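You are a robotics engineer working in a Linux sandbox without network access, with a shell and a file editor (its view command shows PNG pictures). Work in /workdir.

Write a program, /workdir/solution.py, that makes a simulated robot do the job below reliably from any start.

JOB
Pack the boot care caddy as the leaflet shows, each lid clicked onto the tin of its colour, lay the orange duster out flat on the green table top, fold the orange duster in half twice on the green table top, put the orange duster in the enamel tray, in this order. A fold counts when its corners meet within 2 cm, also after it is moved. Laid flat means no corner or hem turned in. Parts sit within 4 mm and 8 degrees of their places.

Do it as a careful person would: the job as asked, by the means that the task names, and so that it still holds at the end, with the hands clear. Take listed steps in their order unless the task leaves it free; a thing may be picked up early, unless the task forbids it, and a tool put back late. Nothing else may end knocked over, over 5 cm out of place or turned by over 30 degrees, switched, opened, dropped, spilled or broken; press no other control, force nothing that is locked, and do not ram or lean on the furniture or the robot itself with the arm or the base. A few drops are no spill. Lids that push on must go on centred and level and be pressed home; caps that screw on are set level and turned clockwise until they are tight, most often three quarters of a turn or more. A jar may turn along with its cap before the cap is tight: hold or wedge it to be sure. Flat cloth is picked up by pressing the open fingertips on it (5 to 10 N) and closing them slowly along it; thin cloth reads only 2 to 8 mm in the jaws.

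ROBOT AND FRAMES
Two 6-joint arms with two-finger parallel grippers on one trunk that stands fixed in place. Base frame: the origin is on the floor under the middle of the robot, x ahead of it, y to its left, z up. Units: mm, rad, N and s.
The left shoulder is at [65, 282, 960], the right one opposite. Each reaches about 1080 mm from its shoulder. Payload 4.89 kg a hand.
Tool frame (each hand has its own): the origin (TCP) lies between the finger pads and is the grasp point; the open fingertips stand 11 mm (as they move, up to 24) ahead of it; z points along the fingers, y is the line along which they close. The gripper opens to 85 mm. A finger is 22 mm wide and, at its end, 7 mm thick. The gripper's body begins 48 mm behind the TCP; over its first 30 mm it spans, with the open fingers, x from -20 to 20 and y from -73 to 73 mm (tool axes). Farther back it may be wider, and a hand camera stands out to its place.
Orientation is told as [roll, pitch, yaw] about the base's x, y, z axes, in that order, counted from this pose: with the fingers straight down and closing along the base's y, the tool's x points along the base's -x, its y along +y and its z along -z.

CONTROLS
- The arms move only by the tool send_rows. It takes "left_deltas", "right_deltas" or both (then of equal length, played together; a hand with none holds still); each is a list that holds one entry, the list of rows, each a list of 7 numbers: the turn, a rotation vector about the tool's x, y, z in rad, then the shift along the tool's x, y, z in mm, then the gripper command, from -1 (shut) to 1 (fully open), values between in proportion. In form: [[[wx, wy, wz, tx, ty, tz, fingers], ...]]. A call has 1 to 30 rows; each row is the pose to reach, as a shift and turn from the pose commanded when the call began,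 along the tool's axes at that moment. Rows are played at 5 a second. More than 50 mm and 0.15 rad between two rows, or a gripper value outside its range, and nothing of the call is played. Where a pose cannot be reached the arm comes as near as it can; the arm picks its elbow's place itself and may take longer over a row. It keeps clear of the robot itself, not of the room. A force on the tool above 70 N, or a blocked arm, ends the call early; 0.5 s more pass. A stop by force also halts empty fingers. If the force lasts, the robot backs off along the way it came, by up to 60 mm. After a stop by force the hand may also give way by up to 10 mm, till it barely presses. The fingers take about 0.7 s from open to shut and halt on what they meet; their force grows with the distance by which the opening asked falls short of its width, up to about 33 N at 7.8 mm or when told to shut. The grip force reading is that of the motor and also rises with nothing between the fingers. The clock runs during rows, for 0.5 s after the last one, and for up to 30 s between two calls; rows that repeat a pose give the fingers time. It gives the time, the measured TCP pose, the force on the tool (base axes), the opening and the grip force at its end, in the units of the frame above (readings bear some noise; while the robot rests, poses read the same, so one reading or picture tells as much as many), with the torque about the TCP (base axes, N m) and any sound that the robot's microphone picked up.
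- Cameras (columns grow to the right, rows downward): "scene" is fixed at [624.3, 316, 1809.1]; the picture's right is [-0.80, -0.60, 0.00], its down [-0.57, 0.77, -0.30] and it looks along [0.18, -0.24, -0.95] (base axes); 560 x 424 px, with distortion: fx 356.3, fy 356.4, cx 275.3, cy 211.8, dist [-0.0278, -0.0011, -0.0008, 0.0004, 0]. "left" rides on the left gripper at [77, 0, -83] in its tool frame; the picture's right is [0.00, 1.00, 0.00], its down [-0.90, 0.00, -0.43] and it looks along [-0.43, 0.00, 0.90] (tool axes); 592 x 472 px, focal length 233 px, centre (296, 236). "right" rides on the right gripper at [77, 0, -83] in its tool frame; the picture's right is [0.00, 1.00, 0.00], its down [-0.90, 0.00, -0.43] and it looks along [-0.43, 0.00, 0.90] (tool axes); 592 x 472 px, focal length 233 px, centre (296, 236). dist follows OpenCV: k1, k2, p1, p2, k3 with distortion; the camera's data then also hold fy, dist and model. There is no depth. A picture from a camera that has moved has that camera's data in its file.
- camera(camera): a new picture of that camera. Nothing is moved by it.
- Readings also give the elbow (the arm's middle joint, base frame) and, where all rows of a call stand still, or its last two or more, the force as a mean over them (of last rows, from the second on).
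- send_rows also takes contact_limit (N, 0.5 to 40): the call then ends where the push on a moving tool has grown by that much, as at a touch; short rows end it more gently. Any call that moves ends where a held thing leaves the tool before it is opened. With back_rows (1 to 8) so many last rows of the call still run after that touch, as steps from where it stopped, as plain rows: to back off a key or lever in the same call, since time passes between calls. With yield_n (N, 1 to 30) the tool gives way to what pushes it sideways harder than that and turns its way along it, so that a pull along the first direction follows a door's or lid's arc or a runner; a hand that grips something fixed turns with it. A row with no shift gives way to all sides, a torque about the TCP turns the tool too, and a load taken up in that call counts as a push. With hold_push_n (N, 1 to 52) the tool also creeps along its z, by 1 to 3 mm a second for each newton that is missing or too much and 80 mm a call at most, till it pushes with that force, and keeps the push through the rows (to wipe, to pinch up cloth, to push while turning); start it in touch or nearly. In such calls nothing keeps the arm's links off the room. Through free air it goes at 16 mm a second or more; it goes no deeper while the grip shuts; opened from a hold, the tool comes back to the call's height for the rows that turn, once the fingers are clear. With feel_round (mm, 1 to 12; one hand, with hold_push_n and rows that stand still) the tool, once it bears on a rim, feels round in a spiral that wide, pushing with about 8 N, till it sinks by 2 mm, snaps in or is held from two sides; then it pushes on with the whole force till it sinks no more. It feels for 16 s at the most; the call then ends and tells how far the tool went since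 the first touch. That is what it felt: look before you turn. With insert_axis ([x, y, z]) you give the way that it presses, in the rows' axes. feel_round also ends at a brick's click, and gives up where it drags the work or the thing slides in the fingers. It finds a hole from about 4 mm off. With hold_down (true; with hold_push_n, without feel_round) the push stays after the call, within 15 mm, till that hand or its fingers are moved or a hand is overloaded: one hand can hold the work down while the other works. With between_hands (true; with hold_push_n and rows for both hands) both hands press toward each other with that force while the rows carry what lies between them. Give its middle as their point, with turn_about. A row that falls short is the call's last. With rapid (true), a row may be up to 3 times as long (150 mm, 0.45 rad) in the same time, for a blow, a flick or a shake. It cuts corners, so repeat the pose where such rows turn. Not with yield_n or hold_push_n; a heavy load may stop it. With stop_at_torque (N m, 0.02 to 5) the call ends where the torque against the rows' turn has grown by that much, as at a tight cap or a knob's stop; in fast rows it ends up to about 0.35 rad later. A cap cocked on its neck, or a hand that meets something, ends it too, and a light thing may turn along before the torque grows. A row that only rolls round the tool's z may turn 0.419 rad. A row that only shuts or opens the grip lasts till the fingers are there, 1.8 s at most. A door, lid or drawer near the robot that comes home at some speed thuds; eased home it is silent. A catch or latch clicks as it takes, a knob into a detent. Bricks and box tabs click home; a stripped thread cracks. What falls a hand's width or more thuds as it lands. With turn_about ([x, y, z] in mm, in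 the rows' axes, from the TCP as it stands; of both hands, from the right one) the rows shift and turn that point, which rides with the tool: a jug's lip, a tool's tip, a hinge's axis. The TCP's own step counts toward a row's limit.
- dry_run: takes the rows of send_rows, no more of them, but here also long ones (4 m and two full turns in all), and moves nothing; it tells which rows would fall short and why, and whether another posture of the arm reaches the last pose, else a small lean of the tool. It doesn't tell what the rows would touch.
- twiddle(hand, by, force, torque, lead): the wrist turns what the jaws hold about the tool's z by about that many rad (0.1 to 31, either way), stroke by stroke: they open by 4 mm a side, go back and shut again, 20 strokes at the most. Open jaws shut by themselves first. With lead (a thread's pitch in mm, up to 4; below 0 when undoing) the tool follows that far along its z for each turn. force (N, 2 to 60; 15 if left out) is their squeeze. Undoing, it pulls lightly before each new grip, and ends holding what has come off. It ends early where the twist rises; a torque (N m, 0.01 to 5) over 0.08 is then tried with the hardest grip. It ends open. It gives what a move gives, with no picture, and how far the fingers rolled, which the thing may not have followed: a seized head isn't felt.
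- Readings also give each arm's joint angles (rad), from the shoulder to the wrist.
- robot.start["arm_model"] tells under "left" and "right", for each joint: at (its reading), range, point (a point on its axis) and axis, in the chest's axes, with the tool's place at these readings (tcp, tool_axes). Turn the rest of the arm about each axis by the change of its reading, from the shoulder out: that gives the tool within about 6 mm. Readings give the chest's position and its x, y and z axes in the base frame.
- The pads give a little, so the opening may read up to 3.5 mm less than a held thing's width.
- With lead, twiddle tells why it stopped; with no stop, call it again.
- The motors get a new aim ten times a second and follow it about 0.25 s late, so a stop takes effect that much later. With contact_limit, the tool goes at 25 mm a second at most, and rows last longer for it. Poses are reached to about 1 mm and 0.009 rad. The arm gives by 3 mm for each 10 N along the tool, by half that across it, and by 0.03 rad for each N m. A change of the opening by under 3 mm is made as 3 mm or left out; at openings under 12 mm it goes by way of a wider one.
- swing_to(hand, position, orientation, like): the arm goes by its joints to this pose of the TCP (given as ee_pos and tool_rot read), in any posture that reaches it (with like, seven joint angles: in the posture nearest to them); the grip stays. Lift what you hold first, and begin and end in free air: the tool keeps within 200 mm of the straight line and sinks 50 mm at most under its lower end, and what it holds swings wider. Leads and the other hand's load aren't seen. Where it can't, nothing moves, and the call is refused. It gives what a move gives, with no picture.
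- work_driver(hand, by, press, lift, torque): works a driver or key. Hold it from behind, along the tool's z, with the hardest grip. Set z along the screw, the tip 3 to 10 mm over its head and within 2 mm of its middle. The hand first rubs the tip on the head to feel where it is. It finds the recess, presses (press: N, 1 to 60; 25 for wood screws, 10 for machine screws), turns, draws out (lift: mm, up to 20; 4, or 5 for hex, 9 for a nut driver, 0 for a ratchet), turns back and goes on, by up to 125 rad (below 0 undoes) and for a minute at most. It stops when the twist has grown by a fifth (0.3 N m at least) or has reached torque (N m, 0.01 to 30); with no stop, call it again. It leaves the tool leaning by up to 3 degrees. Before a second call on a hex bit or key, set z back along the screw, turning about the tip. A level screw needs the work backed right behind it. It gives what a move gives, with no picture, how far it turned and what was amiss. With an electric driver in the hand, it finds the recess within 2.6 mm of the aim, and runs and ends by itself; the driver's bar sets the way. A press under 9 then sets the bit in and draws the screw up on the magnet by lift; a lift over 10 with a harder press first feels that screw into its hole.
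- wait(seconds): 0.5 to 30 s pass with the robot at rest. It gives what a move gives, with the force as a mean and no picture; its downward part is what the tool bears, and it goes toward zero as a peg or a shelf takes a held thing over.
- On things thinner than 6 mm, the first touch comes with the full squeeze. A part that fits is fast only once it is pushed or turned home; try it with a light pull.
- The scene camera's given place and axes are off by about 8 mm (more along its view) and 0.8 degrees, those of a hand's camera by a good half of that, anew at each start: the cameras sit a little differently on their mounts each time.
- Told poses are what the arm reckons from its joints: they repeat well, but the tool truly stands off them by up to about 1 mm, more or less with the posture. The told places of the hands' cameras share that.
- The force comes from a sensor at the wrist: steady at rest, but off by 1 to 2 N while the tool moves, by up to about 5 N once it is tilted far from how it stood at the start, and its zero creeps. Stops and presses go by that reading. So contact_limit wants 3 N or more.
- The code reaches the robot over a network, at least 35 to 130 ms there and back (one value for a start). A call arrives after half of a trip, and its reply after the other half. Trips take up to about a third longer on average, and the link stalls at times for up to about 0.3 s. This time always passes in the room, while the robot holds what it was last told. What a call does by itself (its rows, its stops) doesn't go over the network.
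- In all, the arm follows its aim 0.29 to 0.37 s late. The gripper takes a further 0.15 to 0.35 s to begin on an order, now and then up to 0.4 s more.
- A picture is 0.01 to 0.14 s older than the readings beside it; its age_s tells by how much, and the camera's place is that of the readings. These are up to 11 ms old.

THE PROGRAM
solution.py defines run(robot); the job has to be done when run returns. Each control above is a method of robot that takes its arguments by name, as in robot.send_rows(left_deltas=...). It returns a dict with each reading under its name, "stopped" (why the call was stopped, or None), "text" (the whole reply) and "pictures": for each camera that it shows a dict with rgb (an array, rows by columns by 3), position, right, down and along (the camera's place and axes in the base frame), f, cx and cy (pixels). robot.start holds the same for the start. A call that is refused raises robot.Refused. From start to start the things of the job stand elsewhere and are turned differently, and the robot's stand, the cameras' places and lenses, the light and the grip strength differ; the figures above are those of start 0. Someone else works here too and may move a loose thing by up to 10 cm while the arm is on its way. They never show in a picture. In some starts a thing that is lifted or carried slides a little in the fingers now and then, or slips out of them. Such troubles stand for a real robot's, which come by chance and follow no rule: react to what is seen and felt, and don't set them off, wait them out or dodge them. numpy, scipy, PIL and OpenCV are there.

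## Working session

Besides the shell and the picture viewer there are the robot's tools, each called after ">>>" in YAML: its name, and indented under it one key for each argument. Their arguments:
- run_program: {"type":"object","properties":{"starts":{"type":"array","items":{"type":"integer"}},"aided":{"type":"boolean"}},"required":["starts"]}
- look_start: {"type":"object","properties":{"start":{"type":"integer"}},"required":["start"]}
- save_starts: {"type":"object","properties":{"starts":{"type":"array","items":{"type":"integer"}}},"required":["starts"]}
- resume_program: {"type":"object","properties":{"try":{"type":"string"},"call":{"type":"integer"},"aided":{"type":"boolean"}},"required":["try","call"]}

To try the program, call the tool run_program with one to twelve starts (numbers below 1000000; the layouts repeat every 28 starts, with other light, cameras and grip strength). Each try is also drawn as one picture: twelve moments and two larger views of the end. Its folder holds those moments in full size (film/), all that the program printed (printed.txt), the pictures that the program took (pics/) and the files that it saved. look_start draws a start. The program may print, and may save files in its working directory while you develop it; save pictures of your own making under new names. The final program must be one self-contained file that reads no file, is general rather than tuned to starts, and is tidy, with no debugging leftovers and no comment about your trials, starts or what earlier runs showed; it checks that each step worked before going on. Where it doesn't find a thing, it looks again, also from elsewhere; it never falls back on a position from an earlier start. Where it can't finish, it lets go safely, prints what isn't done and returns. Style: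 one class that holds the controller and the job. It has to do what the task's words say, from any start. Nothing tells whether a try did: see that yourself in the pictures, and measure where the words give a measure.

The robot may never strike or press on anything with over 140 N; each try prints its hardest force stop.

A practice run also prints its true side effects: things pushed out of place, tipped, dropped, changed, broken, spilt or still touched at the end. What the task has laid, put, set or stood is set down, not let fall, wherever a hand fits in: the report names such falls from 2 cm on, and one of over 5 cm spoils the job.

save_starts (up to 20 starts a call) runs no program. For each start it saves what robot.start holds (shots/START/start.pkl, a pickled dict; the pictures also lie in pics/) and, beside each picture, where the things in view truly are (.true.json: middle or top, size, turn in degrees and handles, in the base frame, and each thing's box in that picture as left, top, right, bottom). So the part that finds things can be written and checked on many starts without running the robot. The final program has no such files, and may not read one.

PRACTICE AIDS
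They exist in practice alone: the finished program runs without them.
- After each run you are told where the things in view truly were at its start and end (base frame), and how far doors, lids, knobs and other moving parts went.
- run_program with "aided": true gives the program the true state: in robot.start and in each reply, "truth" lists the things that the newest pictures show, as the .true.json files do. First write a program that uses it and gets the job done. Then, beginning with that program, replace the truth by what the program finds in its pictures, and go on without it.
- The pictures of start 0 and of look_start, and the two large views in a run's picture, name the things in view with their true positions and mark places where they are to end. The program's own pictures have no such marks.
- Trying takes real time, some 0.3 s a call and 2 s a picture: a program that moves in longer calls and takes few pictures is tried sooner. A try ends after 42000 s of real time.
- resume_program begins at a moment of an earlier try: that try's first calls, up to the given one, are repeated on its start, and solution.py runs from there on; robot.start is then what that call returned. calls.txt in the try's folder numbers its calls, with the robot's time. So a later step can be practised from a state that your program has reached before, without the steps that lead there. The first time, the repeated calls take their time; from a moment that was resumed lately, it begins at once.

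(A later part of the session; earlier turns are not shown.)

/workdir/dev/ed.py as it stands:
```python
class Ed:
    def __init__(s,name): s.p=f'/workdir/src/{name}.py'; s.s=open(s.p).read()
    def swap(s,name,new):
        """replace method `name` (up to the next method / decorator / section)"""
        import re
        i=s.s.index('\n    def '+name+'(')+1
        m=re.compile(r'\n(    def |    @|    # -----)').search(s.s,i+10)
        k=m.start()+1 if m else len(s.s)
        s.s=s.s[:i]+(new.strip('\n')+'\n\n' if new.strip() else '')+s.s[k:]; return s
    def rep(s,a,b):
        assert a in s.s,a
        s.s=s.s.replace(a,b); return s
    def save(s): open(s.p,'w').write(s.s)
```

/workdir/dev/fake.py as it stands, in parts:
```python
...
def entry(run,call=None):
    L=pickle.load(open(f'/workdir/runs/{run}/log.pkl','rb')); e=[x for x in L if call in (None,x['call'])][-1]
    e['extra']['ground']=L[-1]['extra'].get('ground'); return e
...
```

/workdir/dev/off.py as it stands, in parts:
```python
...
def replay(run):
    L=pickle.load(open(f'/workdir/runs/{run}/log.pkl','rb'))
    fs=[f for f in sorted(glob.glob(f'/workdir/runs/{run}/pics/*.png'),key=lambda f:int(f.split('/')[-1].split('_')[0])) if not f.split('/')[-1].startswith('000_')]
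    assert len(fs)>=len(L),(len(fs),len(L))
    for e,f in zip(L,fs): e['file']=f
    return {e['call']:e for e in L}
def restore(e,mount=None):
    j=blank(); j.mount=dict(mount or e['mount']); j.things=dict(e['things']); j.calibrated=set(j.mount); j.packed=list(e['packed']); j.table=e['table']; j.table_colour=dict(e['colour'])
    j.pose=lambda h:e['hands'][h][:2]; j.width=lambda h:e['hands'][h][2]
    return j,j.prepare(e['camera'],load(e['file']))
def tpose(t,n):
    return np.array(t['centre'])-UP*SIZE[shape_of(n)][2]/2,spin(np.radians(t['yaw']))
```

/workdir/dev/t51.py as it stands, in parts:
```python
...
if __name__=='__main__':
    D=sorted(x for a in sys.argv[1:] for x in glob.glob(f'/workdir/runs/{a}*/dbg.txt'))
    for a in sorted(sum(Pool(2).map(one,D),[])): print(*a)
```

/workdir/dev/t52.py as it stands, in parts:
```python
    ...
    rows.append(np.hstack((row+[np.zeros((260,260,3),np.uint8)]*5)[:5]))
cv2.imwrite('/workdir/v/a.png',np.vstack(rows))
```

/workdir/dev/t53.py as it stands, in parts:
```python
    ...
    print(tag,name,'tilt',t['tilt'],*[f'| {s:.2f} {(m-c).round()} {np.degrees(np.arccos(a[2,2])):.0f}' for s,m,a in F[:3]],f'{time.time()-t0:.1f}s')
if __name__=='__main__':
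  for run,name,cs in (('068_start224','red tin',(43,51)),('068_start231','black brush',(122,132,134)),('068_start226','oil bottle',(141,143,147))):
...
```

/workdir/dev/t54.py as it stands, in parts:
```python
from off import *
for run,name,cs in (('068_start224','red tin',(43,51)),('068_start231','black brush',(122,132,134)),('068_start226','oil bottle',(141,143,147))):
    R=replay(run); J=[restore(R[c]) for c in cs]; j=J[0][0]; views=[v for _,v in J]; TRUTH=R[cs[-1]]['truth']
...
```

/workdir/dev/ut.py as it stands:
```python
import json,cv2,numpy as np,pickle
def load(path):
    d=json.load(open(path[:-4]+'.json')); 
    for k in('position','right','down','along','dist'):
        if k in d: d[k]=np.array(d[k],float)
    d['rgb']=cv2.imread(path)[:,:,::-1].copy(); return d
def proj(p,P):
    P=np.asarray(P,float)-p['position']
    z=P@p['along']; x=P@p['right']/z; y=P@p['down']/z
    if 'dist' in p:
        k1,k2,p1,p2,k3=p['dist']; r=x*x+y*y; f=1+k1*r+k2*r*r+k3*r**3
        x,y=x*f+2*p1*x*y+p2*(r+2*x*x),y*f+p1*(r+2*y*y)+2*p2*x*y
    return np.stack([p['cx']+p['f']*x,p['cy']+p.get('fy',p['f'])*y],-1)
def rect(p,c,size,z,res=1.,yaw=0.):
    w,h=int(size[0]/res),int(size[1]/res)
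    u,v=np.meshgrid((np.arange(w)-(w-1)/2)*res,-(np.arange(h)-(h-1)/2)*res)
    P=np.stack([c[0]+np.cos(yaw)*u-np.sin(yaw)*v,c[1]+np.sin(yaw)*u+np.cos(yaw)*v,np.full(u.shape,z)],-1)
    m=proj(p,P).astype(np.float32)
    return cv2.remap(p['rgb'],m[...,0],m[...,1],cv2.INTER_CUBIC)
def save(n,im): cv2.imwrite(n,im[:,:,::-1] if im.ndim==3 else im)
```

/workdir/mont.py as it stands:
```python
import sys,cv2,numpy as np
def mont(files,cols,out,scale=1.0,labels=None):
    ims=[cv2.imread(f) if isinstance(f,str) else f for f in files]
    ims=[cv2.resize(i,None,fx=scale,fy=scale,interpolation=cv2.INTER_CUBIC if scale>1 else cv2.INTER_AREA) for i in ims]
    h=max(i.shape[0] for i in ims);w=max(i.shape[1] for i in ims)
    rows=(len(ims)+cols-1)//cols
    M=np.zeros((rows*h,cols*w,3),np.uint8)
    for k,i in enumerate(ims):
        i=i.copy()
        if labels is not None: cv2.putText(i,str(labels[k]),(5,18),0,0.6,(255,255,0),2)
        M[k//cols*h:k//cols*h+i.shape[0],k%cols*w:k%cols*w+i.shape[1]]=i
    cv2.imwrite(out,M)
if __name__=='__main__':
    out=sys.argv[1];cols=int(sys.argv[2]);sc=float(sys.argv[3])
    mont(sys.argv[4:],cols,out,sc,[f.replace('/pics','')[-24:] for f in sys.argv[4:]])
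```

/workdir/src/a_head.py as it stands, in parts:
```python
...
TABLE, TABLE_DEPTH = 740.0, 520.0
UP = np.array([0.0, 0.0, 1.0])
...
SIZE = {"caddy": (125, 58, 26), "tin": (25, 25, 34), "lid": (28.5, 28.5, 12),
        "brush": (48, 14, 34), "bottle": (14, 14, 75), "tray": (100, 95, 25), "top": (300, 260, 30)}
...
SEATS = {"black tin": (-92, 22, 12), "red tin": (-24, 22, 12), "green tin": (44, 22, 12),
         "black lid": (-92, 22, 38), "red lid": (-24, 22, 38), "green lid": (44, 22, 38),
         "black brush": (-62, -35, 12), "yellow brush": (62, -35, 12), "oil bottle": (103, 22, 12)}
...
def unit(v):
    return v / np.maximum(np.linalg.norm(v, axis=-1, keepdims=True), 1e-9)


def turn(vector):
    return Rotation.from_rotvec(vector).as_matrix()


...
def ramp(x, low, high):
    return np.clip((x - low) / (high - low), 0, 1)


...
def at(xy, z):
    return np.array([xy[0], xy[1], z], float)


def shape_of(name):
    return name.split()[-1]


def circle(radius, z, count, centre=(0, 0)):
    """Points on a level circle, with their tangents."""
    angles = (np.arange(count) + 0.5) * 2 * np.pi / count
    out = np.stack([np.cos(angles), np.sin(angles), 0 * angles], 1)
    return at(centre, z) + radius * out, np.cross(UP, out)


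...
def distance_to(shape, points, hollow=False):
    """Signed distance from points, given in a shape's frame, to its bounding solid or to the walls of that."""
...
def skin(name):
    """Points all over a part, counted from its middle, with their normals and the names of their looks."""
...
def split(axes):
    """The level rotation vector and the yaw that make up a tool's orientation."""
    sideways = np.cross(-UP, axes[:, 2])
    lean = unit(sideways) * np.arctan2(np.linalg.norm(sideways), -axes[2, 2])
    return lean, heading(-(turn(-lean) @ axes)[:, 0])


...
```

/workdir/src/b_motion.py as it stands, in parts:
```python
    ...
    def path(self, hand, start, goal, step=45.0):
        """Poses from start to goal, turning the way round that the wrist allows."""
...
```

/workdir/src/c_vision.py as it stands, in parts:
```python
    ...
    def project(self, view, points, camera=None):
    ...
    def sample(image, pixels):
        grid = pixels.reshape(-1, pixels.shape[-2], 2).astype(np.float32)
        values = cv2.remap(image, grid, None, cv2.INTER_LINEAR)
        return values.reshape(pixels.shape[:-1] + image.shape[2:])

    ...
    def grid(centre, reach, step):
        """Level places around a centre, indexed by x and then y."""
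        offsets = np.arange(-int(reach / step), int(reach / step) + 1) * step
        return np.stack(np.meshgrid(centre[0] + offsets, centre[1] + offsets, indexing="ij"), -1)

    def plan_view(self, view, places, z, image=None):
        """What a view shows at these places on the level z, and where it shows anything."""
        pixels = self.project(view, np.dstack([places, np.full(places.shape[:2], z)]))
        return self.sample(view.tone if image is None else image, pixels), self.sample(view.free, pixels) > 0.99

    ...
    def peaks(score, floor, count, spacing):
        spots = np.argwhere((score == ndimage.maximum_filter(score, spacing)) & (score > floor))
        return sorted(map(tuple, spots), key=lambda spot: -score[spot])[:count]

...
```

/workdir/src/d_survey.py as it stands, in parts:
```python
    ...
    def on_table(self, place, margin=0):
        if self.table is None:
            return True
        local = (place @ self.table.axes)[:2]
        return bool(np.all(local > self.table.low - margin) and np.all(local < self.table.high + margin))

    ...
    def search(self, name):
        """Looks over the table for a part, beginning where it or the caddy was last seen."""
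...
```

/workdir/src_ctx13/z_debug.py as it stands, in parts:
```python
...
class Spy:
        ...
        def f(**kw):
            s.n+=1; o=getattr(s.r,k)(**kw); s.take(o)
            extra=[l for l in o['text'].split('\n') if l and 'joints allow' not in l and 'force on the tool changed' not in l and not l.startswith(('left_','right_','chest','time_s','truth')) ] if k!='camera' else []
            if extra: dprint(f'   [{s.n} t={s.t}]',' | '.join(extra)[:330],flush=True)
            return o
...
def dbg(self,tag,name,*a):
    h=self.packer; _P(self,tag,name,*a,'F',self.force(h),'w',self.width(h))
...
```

```bash
cd /workdir && cat > dev/stray.sh <<'E'
#!/bin/bash
cd /workdir
python3 - "$@" <<'P'
import sys,re,glob
for d in sorted(glob.glob(f'runs/{sys.argv[1]}*/dbg.txt')):
    print('\n=====',d.split('/')[1],end='')
    for l in open(d):
        l=re.sub(' +',' ',l.strip())
        if m:=re.match(r'(\d+) .*STRAY (\w+ \w+) (\d) (\d) .* tilt (\d+) z (\S+) in caddy \[ ?(\S+) (\S+)',l):
            print((f'\n{m[1]} {m[2]}:' if m[4]=='0' else ' ->')+f' t{m[5]} z{float(m[6]):.0f} ({float(m[7]):.0f},{float(m[8]):.0f})',end='')
        elif m:=re.search(r'LOCATE (.*)',l): print(' L',m[1],end='')
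        elif 'righting' in l and 'None' in l: print(' noplan',end='')
        elif m:=re.search(r'caught \w+ \w+ (\w+) \[.* (\S+) ?\] F.* w (\S+)',l): print(f' {m[1][0]}({m[2]},w{m[3]})',end='')
        elif m:=re.search(r'stood .*? (\S+) ?\] F',l): print(f' s{m[1]}',end='')
        elif 'left the tool' in l: print(' slip',end='')
        elif 'hardest' in l and 'hardest at 0' not in l and '70 N' in l: print(' FORCE',end='')
print()
P
E
chmod +x dev/stray.sh; dev/stray.sh 079
```

```text
===== 079_start309
21 black tin: t90 z8 (2,-90) F(0.5,w57.7) -> t90 z8 (2,-90) F(0.9,w33.9) -> t90 z8 (6,-87) F(0.3,w33.9) -> t90 z8 (7,-88) F(0.1,w33.9)
71 red tin: t0 z26 (18,-12) T(0.3,w49.9) s0. -> t0 z0 (138,-213)
96 red tin: t180 z0 (-7,-168) noplan -> t180 z0 (-7,-168) noplan -> t180 z0 (-7,-168) noplan -> t180 z0 (-7,-168) noplan
126 green tin: t93 z20 (45,22) noplan -> t93 z20 (45,22) noplan -> t93 z20 (45,22) noplan -> t93 z20 (45,22) noplan
156 black lid: t0 z26 (-28,-20) T(0.3,w56.3) s-0.1 -> t0 z0 (136,-200)
182 black lid: t37 z36 (-3,-80) T(-0.2,w56.0) s-1.9 -> t0 z0 (138,-227)
228 red lid: t0 z26 (-7,-33) F(13.8,w0.0) -> t0 z26 (0,-40) F(16.,w75.1)
===== 079_start314
21 black tin: t0 z26 (-78,47) T(0.6,w49.6) s0.4 -> t0 z0 (-50,161)
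46 black tin: t0 z0 (-64,140)
72 red tin: t90 z8 (-44,78) T(3.9,w46.8) s3.9 -> t180 z0 (-198,199) noplan -> t180 z0 (-198,199) noplan -> t180 z0 (-198,199) noplan
109 green tin: t90 z8 (62,102) noplan -> t90 z8 (62,102) noplan -> t90 z8 (62,102) noplan -> t90 z8 (62,102) noplan
139 black lid: t0 z0 (-68,126)
151 black lid: t0 z0 (-73,128)
181 red lid: t135 z17 (7,88) noplan -> t135 z17 (7,88) noplan -> t135 z17 (7,88) noplan -> t135 z17 (7,88) noplan
211 green lid: t0 z26 (49,51) F(15.6,w75.3)
===== 079_start324
21 black tin: t180 z0 (-11,157) noplan -> t180 z0 (-11,157) noplan -> t180 z0 (-11,157) noplan -> t180 z0 (-11,157) noplan slip
51 red tin: t0 z0 (-340,219)
63 red tin: t180 z0 (-99,200) noplan -> t180 z0 (-99,200) noplan -> t180 z0 (-99,200) noplan -> t180 z0 (-99,200) noplan
93 green tin: t0 z0 (36,121)
105 green tin: t0 z0 (32,127)
141 black lid: t0 z0 (-89,324)
191 red lid: t0 z0 (38,351)
241 green lid: t0 z0 (-54,276)
339 black brush: t0 z0 (-205,227)
509 oil bottle: t0 z-0 (-268,91)
===== 079_start329
21 black tin: t0 z0 (-114,126)
33 black tin: t0 z0 (-118,121)
59 red tin: t0 z46 (-102,39) T(-0.3,w49.6) s-0.3 -> t0 z0 (-130,135)
84 red tin: t0 z0 (-134,134)
117 green tin: t0 z0 (20,87)
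129 green tin: t0 z0 (20,85)
158 black lid: t54 z20 (-124,55) T(-0.,w57.2) s6.7 -> t0 z0 (-178,129)
183 black lid: t33 z14 (-123,63) T(-0.3,w56.8) s1.2 -> t0 z0 (-158,165)
226 red lid: t29 z37 (-36,46) noplan -> t29 z37 (-36,46) noplan -> t29 z37 (-36,46) noplan -> t29 z37 (-36,46) noplan
256 green lid: t0 z0 (-10,87)
268 green lid: t0 z0 (-1,97)
298 black brush: t150 z15 (-64,-38) noplan -> t150 z15 (-64,-38) noplan -> t150 z15 (-64,-38) noplan -> t150 z15 (-64,-38) noplan
328 yellow brush: t0 z26 (32,-40) noplan -> t0 z26 (32,-40) noplan -> t0 z26 (32,-40) noplan -> t0 z26 (32,-40) noplan
358 oil bottle: t90 z2 (114,3) noplan -> t90 z2 (114,3) noplan -> t90 z2 (114,3) noplan -> t90 z2 (114,3) noplan
```

```bash
cd /workdir && python3 - <<'E'
import sys; sys.path.insert(0,'/workdir/dev')
from ed import Ed
a=Ed('a_head')
a.rep('''def skin(name):
    """Points all over a part, counted from its middle, with their normals and the names of their looks."""''','''def skin(name, stand_off=0):
    """Points all over a part, counted from its middle, with their normals and the names of their looks.
    The larger the stand-off, the more of them lie on its edges."""''')
a.rep("uniform(-50, 50, (40000, 3))","uniform(-70, 70, (90000, 3))").rep("points[abs(distance_to(shape, points)) < 1][:360]","points[abs(distance_to(shape, points) - stand_off) < 1][:360]").save()
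e=Ed('e_fallen')
e.swap('evidence','''
    def evidence(self, view, look):
        """From -1 to 1, how much each pixel of a view speaks for a part with this look."""
        blue = np.log(view.image[..., 2])
        ridge = blue - cv2.morphologyEx(blue, cv2.MORPH_OPEN, np.ones((7, 7), np.uint8))
        wood = self.likeness(view.tone, "cloth")
        if look == "ring":
            return 5 * ramp(ridge, 0.03, 0.15) * ramp(blue, -0.1, 0.1) - 1
        if look == "bristles":
            likeness = ramp(cv2.blur(ridge, (7, 7)), 0.03, 0.12) * ramp(cv2.blur(view.tone[..., 2], (7, 7)), -0.2, -0.5) * (1 - wood)
        else:
            likeness = self.likeness(view.tone, look)
        return likeness - (1 - likeness) * (0.3 + 0.7 * np.maximum(self.likeness(view.tone, "table"), wood))

    def unclaimed(self, view):
        """The pixels of a view that show neither the gripper nor a part whose place is known."""
        mask = view.free.copy()
        for name, (position, axes) in self.things.items():
            if name in SEATS:
                pixels = self.project(view, position + (skin(name, 20)[0] + SIZE[shape_of(name)][2] / 2 * UP) @ axes.T)
                cv2.fillConvexPoly(mask, cv2.convexHull(pixels.round().astype(np.int32)), 0.4)
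        return cv2.erode(mask * view.free, None)
''')
e.swap('locate','''
    def locate(self, name, views, near):
        """Finds a part that lies anyhow, by trying poses at random and drawing in on those that look most like it."""
        (points, normals, looks), (edges, outward, _) = skin(name), skin(name, 20)
        masks = [self.unclaimed(view) for view in views]
        maps = [{look: (self.evidence(view, look) * mask).astype(np.float32) for look in set(looks)} for view, mask in zip(views, masks)]
        chance = np.random.default_rng(0)

        def merit(middles, axes):
            def placed(local):
                return middles[:, None] + local @ axes.transpose(0, 2, 1)

            total = 0
            for view, evidence, mask in zip(views, maps, masks):
                sight = (unit(view.eye - middles)[:, None] @ axes)[:, 0]
                pixels, facing = self.project(view, placed(points)), np.maximum(sight @ normals.T, 0) * 4 / len(points)
                total += sum((self.sample(image, pixels[:, looks == look]) * facing[:, looks == look]).sum(1)
                             for look, image in evidence.items())
                inner, outer = (self.project(view, placed(edges + step * outward)) for step in (-2, 2))
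                step = np.linalg.norm((self.sample(view.tone, inner) - self.sample(view.tone, outer)) * (1, 1, 0.4), axis=-1)
                total += np.average((2 * ramp(step, 0.03, 0.25) - 1) * self.sample(mask, inner), 1, np.exp(-40 * (sight @ outward.T) ** 2))
            sunk = np.maximum(TABLE - placed(edges)[..., 2].min(1), 0)
            return total / len(views) - 0.03 * sunk + 0.03 * axes[:, 2, 2]

        places, levels = self.grid(near, 240, 4), TABLE + np.arange(6, 70, 4)
        anything = [np.max([image for look, image in evidence.items() if look not in ("ring", "brown")], 0) for evidence in maps]
        solid = np.array([np.mean([self.plan_view(view, places, z, image + 1)[0] for view, image in zip(views, anything)], 0) for z in levels])
        seeds = [at(places[tuple(spot)], levels[level]) for level, *spot in self.peaks(ndimage.gaussian_filter(solid, (1, 2.5, 2.5)), 0.6, 30, 11)]
        found = []
        for seed in [seed for seed in seeds if self.on_table(seed)][:8]:
            middles = seed + chance.normal(0, 9, (1500, 3))
            axes = Rotation.from_quat(chance.normal(0, (1, 1, 1.5, 1.5), (1500, 4))).as_matrix()
            for spread in np.geomspace(6, 0.7, 12):
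                best = np.resize(np.argsort(-merit(middles, axes))[:int(4 + 8 * spread)], 300)
                noise = spread * chance.normal(size=(2, 300, 3)) * (np.arange(300) >= 20)[:, None]
                middles, axes = middles[best] + noise[0], turn(noise[1] / 25) @ axes[best]
                axes[-60:] = axes[-60:] @ turn(chance.choice([-1, 1, 2], (60, 1)) * np.pi / 2 * np.eye(3)[chance.integers(2, size=60)])
            found.append((merit(middles[:1], axes[:1])[0], middles[0], axes[0]))
        score, middle, axes = max(found, key=lambda entry: entry[0], default=(-1, near, np.eye(3)))
        self.found = found  #DBG
        return (middle - SIZE[shape_of(name)][2] / 2 * axes[:, 2], axes) if score > 0.6 else None
''').save()
E
cat > dev/t55.py <<'E'
import re
from off import *
from multiprocessing import Pool
def cases(pre):
    out=[]
    for d in sorted(x for a in pre for x in glob.glob(f'/workdir/runs/{a}*/dbg.txt')):
        last=None
        for l in open(d):
            if m:=re.match(r' *(\d+) .*STRAY (\w+ \w+) (\d) (\d) .* (tilt \d+ z \S+)',l):
                if (m[2],m[5])!=last and not (m[4]!='0' and m[5].startswith('tilt 0 ')): out.append((d.split('/')[-2],m[2],int(m[1])))
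                last=(m[2],m[5])
    return out
def one(a):
    run,name,c=a; R=replay(run); cs=c if isinstance(c,tuple) else [k for k in R if k<=c][-3:]
    J=[restore(R[k]) for k in cs]; j=J[-1][0]; views=[v for _,v in J]; T=R[cs[-1]]['truth']; t=T[name]
    for n in SEATS:
        if n not in j.things: j.things[n]=tpose(T[n],n)
    j.things.pop(name,None); c=np.array(t['centre']); t0=time.time(); j.locate(name,views,c+(40,-30,0))
    F=sorted(j.found,key=lambda f:-f[0]); F=F[:1]+[f for f in F if np.linalg.norm(f[1]-F[0][1])>25][:1]
    ims=[]
    for v in views:
        p=j.project(v,c); M=np.array([[2.2,0,110-2.2*p[0]],[0,2.2,110-2.2*p[1]]]); im=cv2.warpAffine(np.ascontiguousarray(np.asarray(v.lens['rgb'])[...,::-1]),M,(220,220),flags=cv2.INTER_CUBIC)
        if F:
            s,m,A=F[0]; P,N,_=skin(name,20); k=(abs(N@(unit(v.eye-m)@A))<.15)|(P[:,2]>P[:,2].max()-.1)&(N[:,2]<.95)
            for q in j.project(v,m+P[k]@A.T): cv2.circle(im,tuple((M@(*q,1)).round().astype(int).tolist()),1,(255,255,0),-1)
        ims.append(im)
    ok=bool(F) and np.linalg.norm(F[0][1]-c)<6 and abs(np.degrees(np.arccos(F[0][2][2,2]))-t['tilt'])<13
    tag=f'{run[-3:]}:{cs[-1]}'
    return ok,f"{'ok ' if ok else 'BAD'} {tag} {name} t{t['tilt']} "+' '.join(f'| {s:.2f} {(m-c).round().astype(int)} {np.degrees(np.arccos(a[2,2])):.0f}' for s,m,a in F)+f' {time.time()-t0:.0f}s',cv2.putText(np.hstack(ims),tag,(3,14),0,.5,(0,255,255),1)
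if __name__=='__main__':
    cv2.setNumThreads(1)
    C=cases(sys.argv[1:])+[('068_start224','red tin',(43,51)),('068_start231','black brush',(122,132,134)),('068_start226','oil bottle',(141,143,147))]
    O=Pool(2).map(one,C)
    for o in O: print(re.sub(' +',' ',o[1]))
    bad=[o[2] for o in O if not o[0]][:12]; bad+=[np.zeros((220,660,3),np.uint8)]*(len(bad)%2)
    if bad: cv2.imwrite('/workdir/v/a.png',np.vstack([np.hstack(bad[k:k+2]) for k in range(0,len(bad),2)]))
E
cd dev; time OMP_NUM_THREADS=1 OPENBLAS_NUM_THREADS=1 python3 t55.py 079
```

```text
BAD 309:21 black tin t90 | 0.77 [ 4 -3 3] 105 | 0.23 [232 -83 64] 47 6s
ok 309:71 red tin t0 | 1.44 [0 0 0] 0 | 0.45 [196 -23 30] 50 6s
ok 309:96 red tin t180 | 1.31 [-1 1 4] 170 | 0.34 [ -70 -222 0] 0 6s
ok 309:126 green tin t93 | 1.07 [ 2 0 -1] 91 | 0.21 [-73 90 -11] 92 6s
ok 309:156 black lid t0 | 2.55 [0 1 0] 3 | 0.31 [-72 8 -5] 56 6s
ok 309:182 black lid t37 | 1.33 [0 1 1] 40 | 0.42 [ 65 25 -13] 77 6s
ok 309:228 red lid t0 | 2.74 [0 0 0] 4 | 0.64 [90 44 0] 3 6s
ok 314:21 black tin t0 | 1.56 [ 1 -1 0] 3 | 0.70 [186 -3 10] 17 6s
ok 314:72 red tin t90 | 0.74 [ 0 -1 1] 93 | 0.44 [227 -44 38] 38 6s
ok 314:85 red tin t180 | 1.36 [1 0 2] 176 | 0.17 [192 83 12] 34 6s
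ok 314:109 green tin t90 | 0.91 [1 1 0] 90 | 0.37 [200 24 7] 38 6s
ok 314:139 black lid t0 | 2.38 [1 1 0] 1 | 0.48 [ 55 -272 46] 88 6s
ok 314:181 red lid t135 | 0.86 [1 0 0] 138 | 0.49 [220 17 50] 44 6s
ok 314:211 green lid t0 | 1.84 [1 1 0] 6 | 0.53 [ 13 -144 11] 2 6s
BAD 324:21 black tin t180 | 0.76 [ 3 -3 6] 163 | 0.28 [-23 -98 1] 1 6s
ok 324:51 red tin t0 | 1.36 [ 1 -1 0] 1 | 0.15 [275 198 9] 20 6s
BAD 324:63 red tin t180 | 1.04 [-1 5 11] 128 | 0.21 [-105 -46 1] 2 6s
ok 324:93 green tin t0 | 1.94 [1 0 0] 0 | 0.28 [-12 163 52] 54 6s
BAD 324:141 black lid t0 | 1.95 [ 22 200 3] 173 | 0.62 [-204 102 31] 82 6s
BAD 324:191 red lid t0 | 0.42 [152 134 16] 145 | 0.38 [151 215 2] 176 5s
BAD 324:241 green lid t0 | 1.41 [-29 141 19] 48 | 0.42 [ 51 150 1] 178 6s
BAD 324:339 black brush t0 | 0.68 [-105 260 20] 23 | 0.43 [-168 202 38] 89 6s
BAD 324:509 oil bottle t0 | 0.84 [-181 92 -1] 47 | 0.69 [-199 105 16] 101 6s
ok 329:21 black tin t0 | 1.37 [1 1 0] 2 | 0.25 [-192 16 49] 92 6s
ok 329:59 red tin t0 | 0.98 [2 0 0] 3 | 0.26 [ 19 -1 -24] 86 6s
ok 329:117 green tin t0 | 1.81 [ 1 0 -1] 0 | 0.27 [ 25 -128 12] 3 6s
BAD 329:158 black lid t54 | 1.10 [1 0 1] 127 | 0.63 [240 -83 10] 42 6s
ok 329:183 black lid t33 | 1.87 [ 0 -1 0] 34 | 0.62 [46 14 21] 93 6s
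ok 329:226 red lid t29 | 1.90 [0 1 1] 28 | 0.44 [-97 44 -36] 1 3s
ok 329:256 green lid t0 | 1.90 [1 1 1] 3 | 0.46 [ 35 -98 36] 2 6s
BAD 329:298 black brush t150 | 1.40 [ 4 1 -8] 73 | 0.66 [-38 -15 6] 81 6s
ok 329:328 yellow brush t0 | 1.14 [ 1 0 -2] 6 | 0.50 [-27 -91 -18] 165 6s
ok 329:358 oil bottle t90 | 1.67 [ 1 1 -1] 94 | 0.46 [ -24 -169 -9] 122 4s
BAD 224:51 red tin t0 | 1.35 [ 8 4 -5] 30 | 0.75 [ 151 -205 25] 142 2s
ok 231:134 black brush t55 | 1.28 [ 2 3 -1] 43 | 0.57 [-5 34 -5] 79 6s
ok 226:147 oil bottle t90 | 1.73 [ 0 -1 1] 96 | 0.38 [166 50 39] 89 6sTraceback (most recent call last):
  File "/workdir/dev/t55.py", line 36, in <module>
    if bad: cv2.imwrite('/workdir/v/a.png',np.vstack([np.hstack(bad[k:k+2]) for k in range(0,len(bad),2)]))
                                           ~~~~~~~~~^^^^^^^^^^^^^^^^^^^^^^^^^^^^^^^^^^^^^^^^^^^^^^^^^^^^^^
    return _nx.concatenate(arrs, 0, dtype=dtype, casting=casting)
           ~~~~~~~~~~~~~~~^^^^^^^^^^^^^^^^^^^^^^^^^^^^^^^^^^^^^^^
ValueError: all the input array dimensions except for the concatenation axis must match exactly, but along dimension 1, the array at index 0 has size 1320 and the array at index 5 has size 1100

real	1m54.819s
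user	3m24.051s
sys	0m6.326s
```

View /workdir/v/a.png

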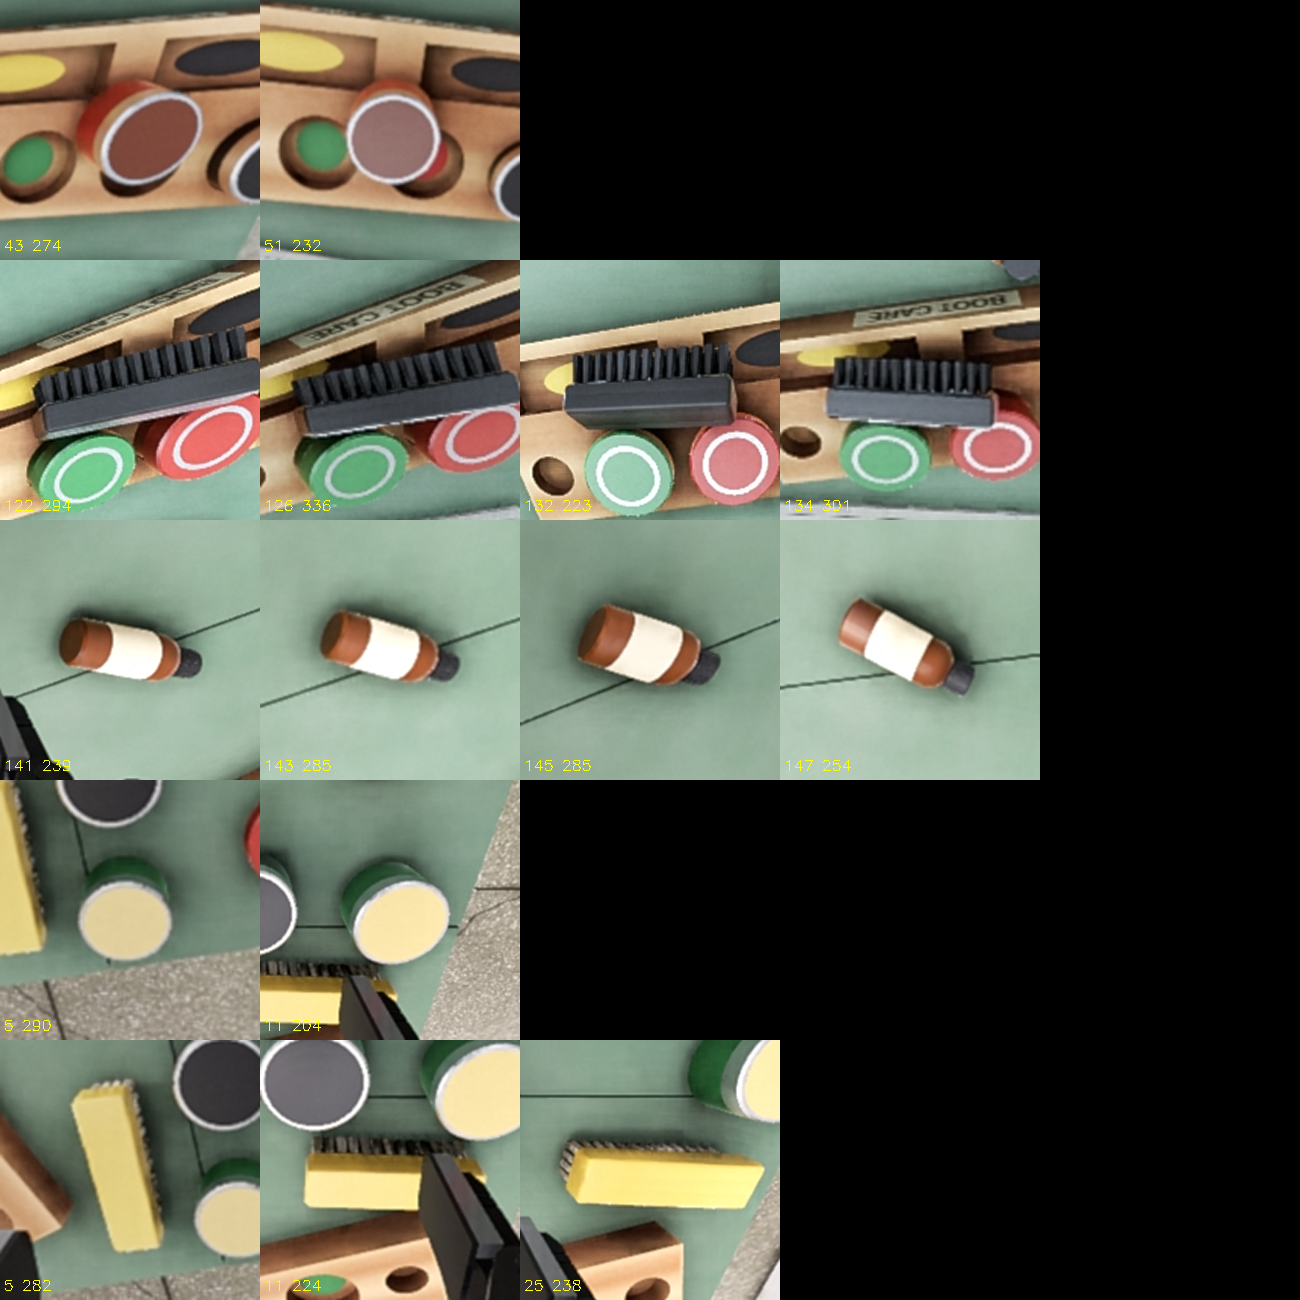

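```bash
cd /workdir; ls; wc -l src/*.py; cat build.sh; cat src/a_head.py
```

```text
__pycache__
build.sh
dev
mont.py
pics
runs
shots
solution.py
src
src_ctx11
src_ctx12
src_ctx13
start0
v
   232 src/a_head.py
   201 src/b_motion.py
   260 src/c_vision.py
   162 src/d_survey.py
   264 src/e_caddy.py
   143 src/e_fallen.py
  1027 src/f_cloth.py
    19 src/y_run.py
   120 src/z_debug.py
  2428 total
#!/bin/bash
cd /workdir
if [ "$1" = final ]; then cat src/[a-y]_*.py | grep -v '#DBG' > solution.py; else cat src/[a-z]_*.py > solution.py; fi
python3 -m py_compile solution.py && wc -l solution.py
"""Packs the boot care caddy, then flattens and folds the duster and lays it in the tray."""
import itertools
import re
from types import SimpleNamespace

import cv2
import numpy as np
from scipy import ndimage
from scipy.optimize import least_squares
from scipy.spatial.transform import Rotation

TABLE, TABLE_DEPTH = 740.0, 520.0
UP = np.array([0.0, 0.0, 1.0])
DOWNWARD = np.diag([-1.0, 1.0, -1.0])
SIDE, OTHER = {"left": 1, "right": -1}, {"left": "right", "right": "left"}
LENS = np.array([77.0, 0.0, -83.0])

# Half length, half width and height of each shape, whose frame sits in the middle of its foot.
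SIZE = {"caddy": (125, 58, 26), "tin": (25, 25, 34), "lid": (28.5, 28.5, 12),
        "brush": (48, 14, 34), "bottle": (14, 14, 75), "tray": (100, 95, 25), "top": (300, 260, 30)}
# Where the foot of each part belongs in the caddy's frame, in the order of the leaflet.
SEATS = {"black tin": (-92, 22, 12), "red tin": (-24, 22, 12), "green tin": (44, 22, 12),
         "black lid": (-92, 22, 38), "red lid": (-24, 22, 38), "green lid": (44, 22, 38),
         "black brush": (-62, -35, 12), "yellow brush": (62, -35, 12), "oil bottle": (103, 22, 12)}
# Height of the fingertips over the foot of a part when it is gripped.
GRIP_HEIGHT = {"tin": 18, "lid": 2, "brush": 19, "bottle": 27}
CADDY, TRAY = "wooden caddy", "white tray"
# The length of the duster's side, and how far from the sides its corners are held.
SHEET, INSET = 300.0, 16.0
# How often the duster is looked at and worked on before it is given up.
ROUNDS = 40
# The bottle's outline as radius and height, from its foot to the top of its cap.
BOTTLE = np.array([(0, 0.9), (14, 0.9), (14, 15.3), (14, 44), (13.8, 51), (8.8, 62.5), (8.8, 73.6), (0, 73.6)])


def unit(v):
    return v / np.maximum(np.linalg.norm(v, axis=-1, keepdims=True), 1e-9)


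def turn(vector):
    return Rotation.from_rotvec(vector).as_matrix()


def spin(angle):
    return turn(angle * UP)


def wrap(angle):
    return (angle + np.pi) % (2 * np.pi) - np.pi


def snap(angle, base, parts=4):
    """The nearest to an angle of the headings that divide the circle into equal parts, starting at base."""
    return angle + wrap(parts * (base - angle)) / parts


def heading(v):
    return np.arctan2(v[1], v[0])


def ramp(x, low, high):
    return np.clip((x - low) / (high - low), 0, 1)


def toward(angle):
    return np.array([np.cos(angle), np.sin(angle)])


def patch(xs, ys):
    """Points that cover a level rectangle."""
    return np.array(list(itertools.product(np.linspace(*xs, 7), np.linspace(*ys, 7))))


def depth_in(rim, place):
    """How far a place lies within an outline."""
    return cv2.pointPolygonTest(rim.astype(np.float32), tuple(map(float, place)), True)


def at(xy, z):
    return np.array([xy[0], xy[1], z], float)


def shape_of(name):
    return name.split()[-1]


def circle(radius, z, count, centre=(0, 0)):
    """Points on a level circle, with their tangents."""
    angles = (np.arange(count) + 0.5) * 2 * np.pi / count
    out = np.stack([np.cos(angles), np.sin(angles), 0 * angles], 1)
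    return at(centre, z) + radius * out, np.cross(UP, out)


def stretch(a, b, count):
    """Points along a straight edge, short of its ends, with their tangents."""
    a, b = np.asarray(a, float), np.asarray(b, float)
    share = (np.arange(count)[:, None] + 1) / (count + 1)
    return a + share * (b - a), np.tile(unit(b - a), (count, 1))


def rectangle(half_x, half_y, z, gap, centre=(0, 0)):
    """The four sides of a level rectangle, counter-clockwise."""
    corners = [at(centre, z) + (sx * half_x, sy * half_y, 0) for sx, sy in ((-1, -1), (1, -1), (1, 1), (-1, 1))]
    return [stretch(a, b, max(4, int(np.linalg.norm(b - a) / gap)))
            for a, b in zip(corners, corners[1:] + corners[:1])]


def distance_to(shape, points, hollow=False):
    """Signed distance from points, given in a shape's frame, to its bounding solid or to the walls of that."""
    half_x, half_y, height = SIZE[shape]
    if half_x == half_y:
        radius = np.interp(points[..., 2], *BOTTLE[4:7].T[::-1]) if shape == "bottle" else half_x
        sides = [np.hypot(points[..., 0], points[..., 1]) - radius]
    else:
        sides = [abs(points[..., 0]) - half_x, abs(points[..., 1]) - half_y]
    if hollow:
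        sides = [abs(np.max(sides, 0) + 6) - 6]
    sides = np.stack(sides + [abs(points[..., 2] - height / 2) - height / 2])
    return np.linalg.norm(np.maximum(sides, 0), axis=0) + np.minimum(sides.max(0), 0)


def outline(name, eye):
    """Edges of a thing as seen from eye: points, tangents and whether they brighten outward."""
    shape, edges = shape_of(name), []
    if shape == "lid":
        edges = [(*circle(16.75, 12, 36), 1), (*circle(20.3, 12, 36), -1)]
    elif shape == "tin":
        far = np.linalg.norm(eye) > 170
        edges = [(*circle(24.6, 34, 48), -1)] + [(*circle(22.15, 34, 48), 1)] * int(far and name != "green tin")
    elif name == "black brush":
        edges = [(*side, 0) for side in rectangle(46.7, 13.2, 33.8, 4) for _ in range(3 if side[1][0, 1] else 1)]
    elif shape == "brush":
        for top, low in zip(rectangle(47.5, 13.7, 33.3, 4), rectangle(47.7, 14, 20, 4)):
            facing = np.cross(top[1][0], UP) @ (eye - top[0][0]) > 0
            side = top if not facing else (low[0][::2], low[1][::2])
            edges += [(*side, 0)] * (3 if side[1][0, 1] else 1)
    elif shape == "tray":
        for top, low in zip(rectangle(100, 95, 25, 8), rectangle(100, 95, 1, 8)):
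            points, tangents = low if np.cross(top[1][0], UP) @ (eye - top[0][0]) > 0 else top
            edges += [(points[2:-2], tangents[2:-2], -1)]
    elif shape == "caddy":
        for top, low in zip(rectangle(125.2, 58.2, 26, 6), rectangle(125, 58, 0, 12)):
            facing = np.cross(top[1][0], UP) @ (eye - top[0][0]) > 0
            edges += [(*top, 0)] + [(*low, 0)] * int(facing)
        for part, seat in SEATS.items():
            if shape_of(part) == "brush":
                edges += [(*side, 0) for side in rectangle(48.8, 14.85, 26, 6, seat)]
            elif shape_of(part) != "lid":
                radius = SIZE[shape_of(part)][0] * 1.012 + 0.35
                edges += [(*circle(radius, 26, int(radius * 1.2), seat), 0)]
    else:
        rim, tangents = circle(1, 0, 28)
        facing = []
        for (r0, z0), (r1, z1) in zip(BOTTLE, BOTTLE[1:]):
            facing.append((z1 - z0) * (rim @ eye - r0) - (r1 - r0) * (eye[2] - z0) > 0)
            limb = (r0 + (r1 - r0) * (eye[2] - z0) / (z1 - z0)) / np.hypot(*eye[:2]) if z1 > z0 else 2
            for side in (-1, 1) if abs(limb) < 1 else ():
                out = spin(heading(eye) + side * np.arccos(limb))[:, 0]
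                edges += [(*stretch(r0 * out + z0 * UP, r1 * out + z1 * UP, int((z1 - z0) / 3)), 0)]
        for (r, z), below, above in zip(BOTTLE[1:], facing, facing[1:]):
            shown = (below != above) | (below & (z in BOTTLE[[2, 3, 5], 1]))
            edges += [((r * rim + z * UP)[shown], tangents[shown], 0)]
    points, tangents = (np.concatenate([edge[k] for edge in edges]) for k in (0, 1))
    return points, tangents, np.concatenate([np.full(len(edge[0]), edge[2]) for edge in edges])


def skin(name, stand_off=0):
    """Points all over a part, counted from its middle, with their normals and the names of their looks.
    The larger the stand-off, the more of them lie on its edges."""
    (colour, shape), height = name.split(), SIZE[shape_of(name)][2]
    points = np.random.default_rng(0).uniform(-70, 70, (90000, 3)) + height / 2 * UP
    points = points[abs(distance_to(shape, points) - stand_off) < 1][:360]
    depth = distance_to(shape, points)
    normals = unit(np.stack([distance_to(shape, points + step) - depth for step in 0.01 * np.eye(3)], 1))
    points -= depth[:, None] * normals
    radius, z, top = np.hypot(*points.T[:2]), points[:, 2], normals[:, 2] > 0.5
    colour = colour.replace("green", "emerald")
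    looks = {"lid": np.where(top & (abs(radius - 18.5) < 2), "ring", colour),
             "tin": np.select([top & (radius > 22), top], ["ring", colour.replace("emerald", "pale")], colour),
             "brush": np.where(z < 20, "bristles", colour),
             "bottle": np.select([z > 62.5, abs(z - 29.5) < 14.5], ["black", "pale"], "brown")}[shape]
    return points - height / 2 * UP, normals, looks


def fingertip(width):
    """How far the fingertips stand ahead of the TCP at this opening."""
    return np.sqrt(57.0 ** 2 - (width / 2 - 5) ** 2) - 31.9


def hand_hulls(width):
    """Corners of convex pieces that together cover the gripper, in the tool frame."""
    tip, half = fingertip(width), width / 2
    pieces = [[(11, half, tip), (11, half + 7, tip), (11, half, tip - 38), (11, half + 11, tip - 33)],
              [(14, half + 2, tip - 38), (14, half + 24, tip - 33), (20, half, tip - 46),
               (20, 8, -58), (14, half + 30, tip - 52), (14, max(half + 31, 50), -62)]]
    hulls = [np.array([(sx * x, side * y, z) for x, y, z in piece for sx in (-1, 1)], float)
             for piece in pieces for side in (-1, 1)]
    return hulls + [np.array(list(itertools.product((-30, 30), (-36, 36), (-70, -54))), float)]


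def tool_axes(yaw, pitch=0.0):
    """Fingers down, the camera's side facing away from yaw; pitch leans the fingertips toward yaw."""
    return spin(yaw) @ turn((0, -pitch, 0)) @ DOWNWARD


def pointing(direction, lean):
    """The rotation vector that leans downward fingers so far toward a heading."""
    return lean * np.cross(at(toward(direction), 0), UP)


def split(axes):
    """The level rotation vector and the yaw that make up a tool's orientation."""
    sideways = np.cross(-UP, axes[:, 2])
    lean = unit(sideways) * np.arctan2(np.linalg.norm(sideways), -axes[2, 2])
    return lean, heading(-(turn(-lean) @ axes)[:, 0])


def compose(outer, inner):
    return outer[0] + outer[1] @ inner[0], outer[1] @ inner[1]


def invert(pose):
    return -pose[0] @ pose[1], pose[1].T


def raised(pose, by):
    return pose[0] + by * UP, pose[1]


class Job:
    """The controller and the job."""
```

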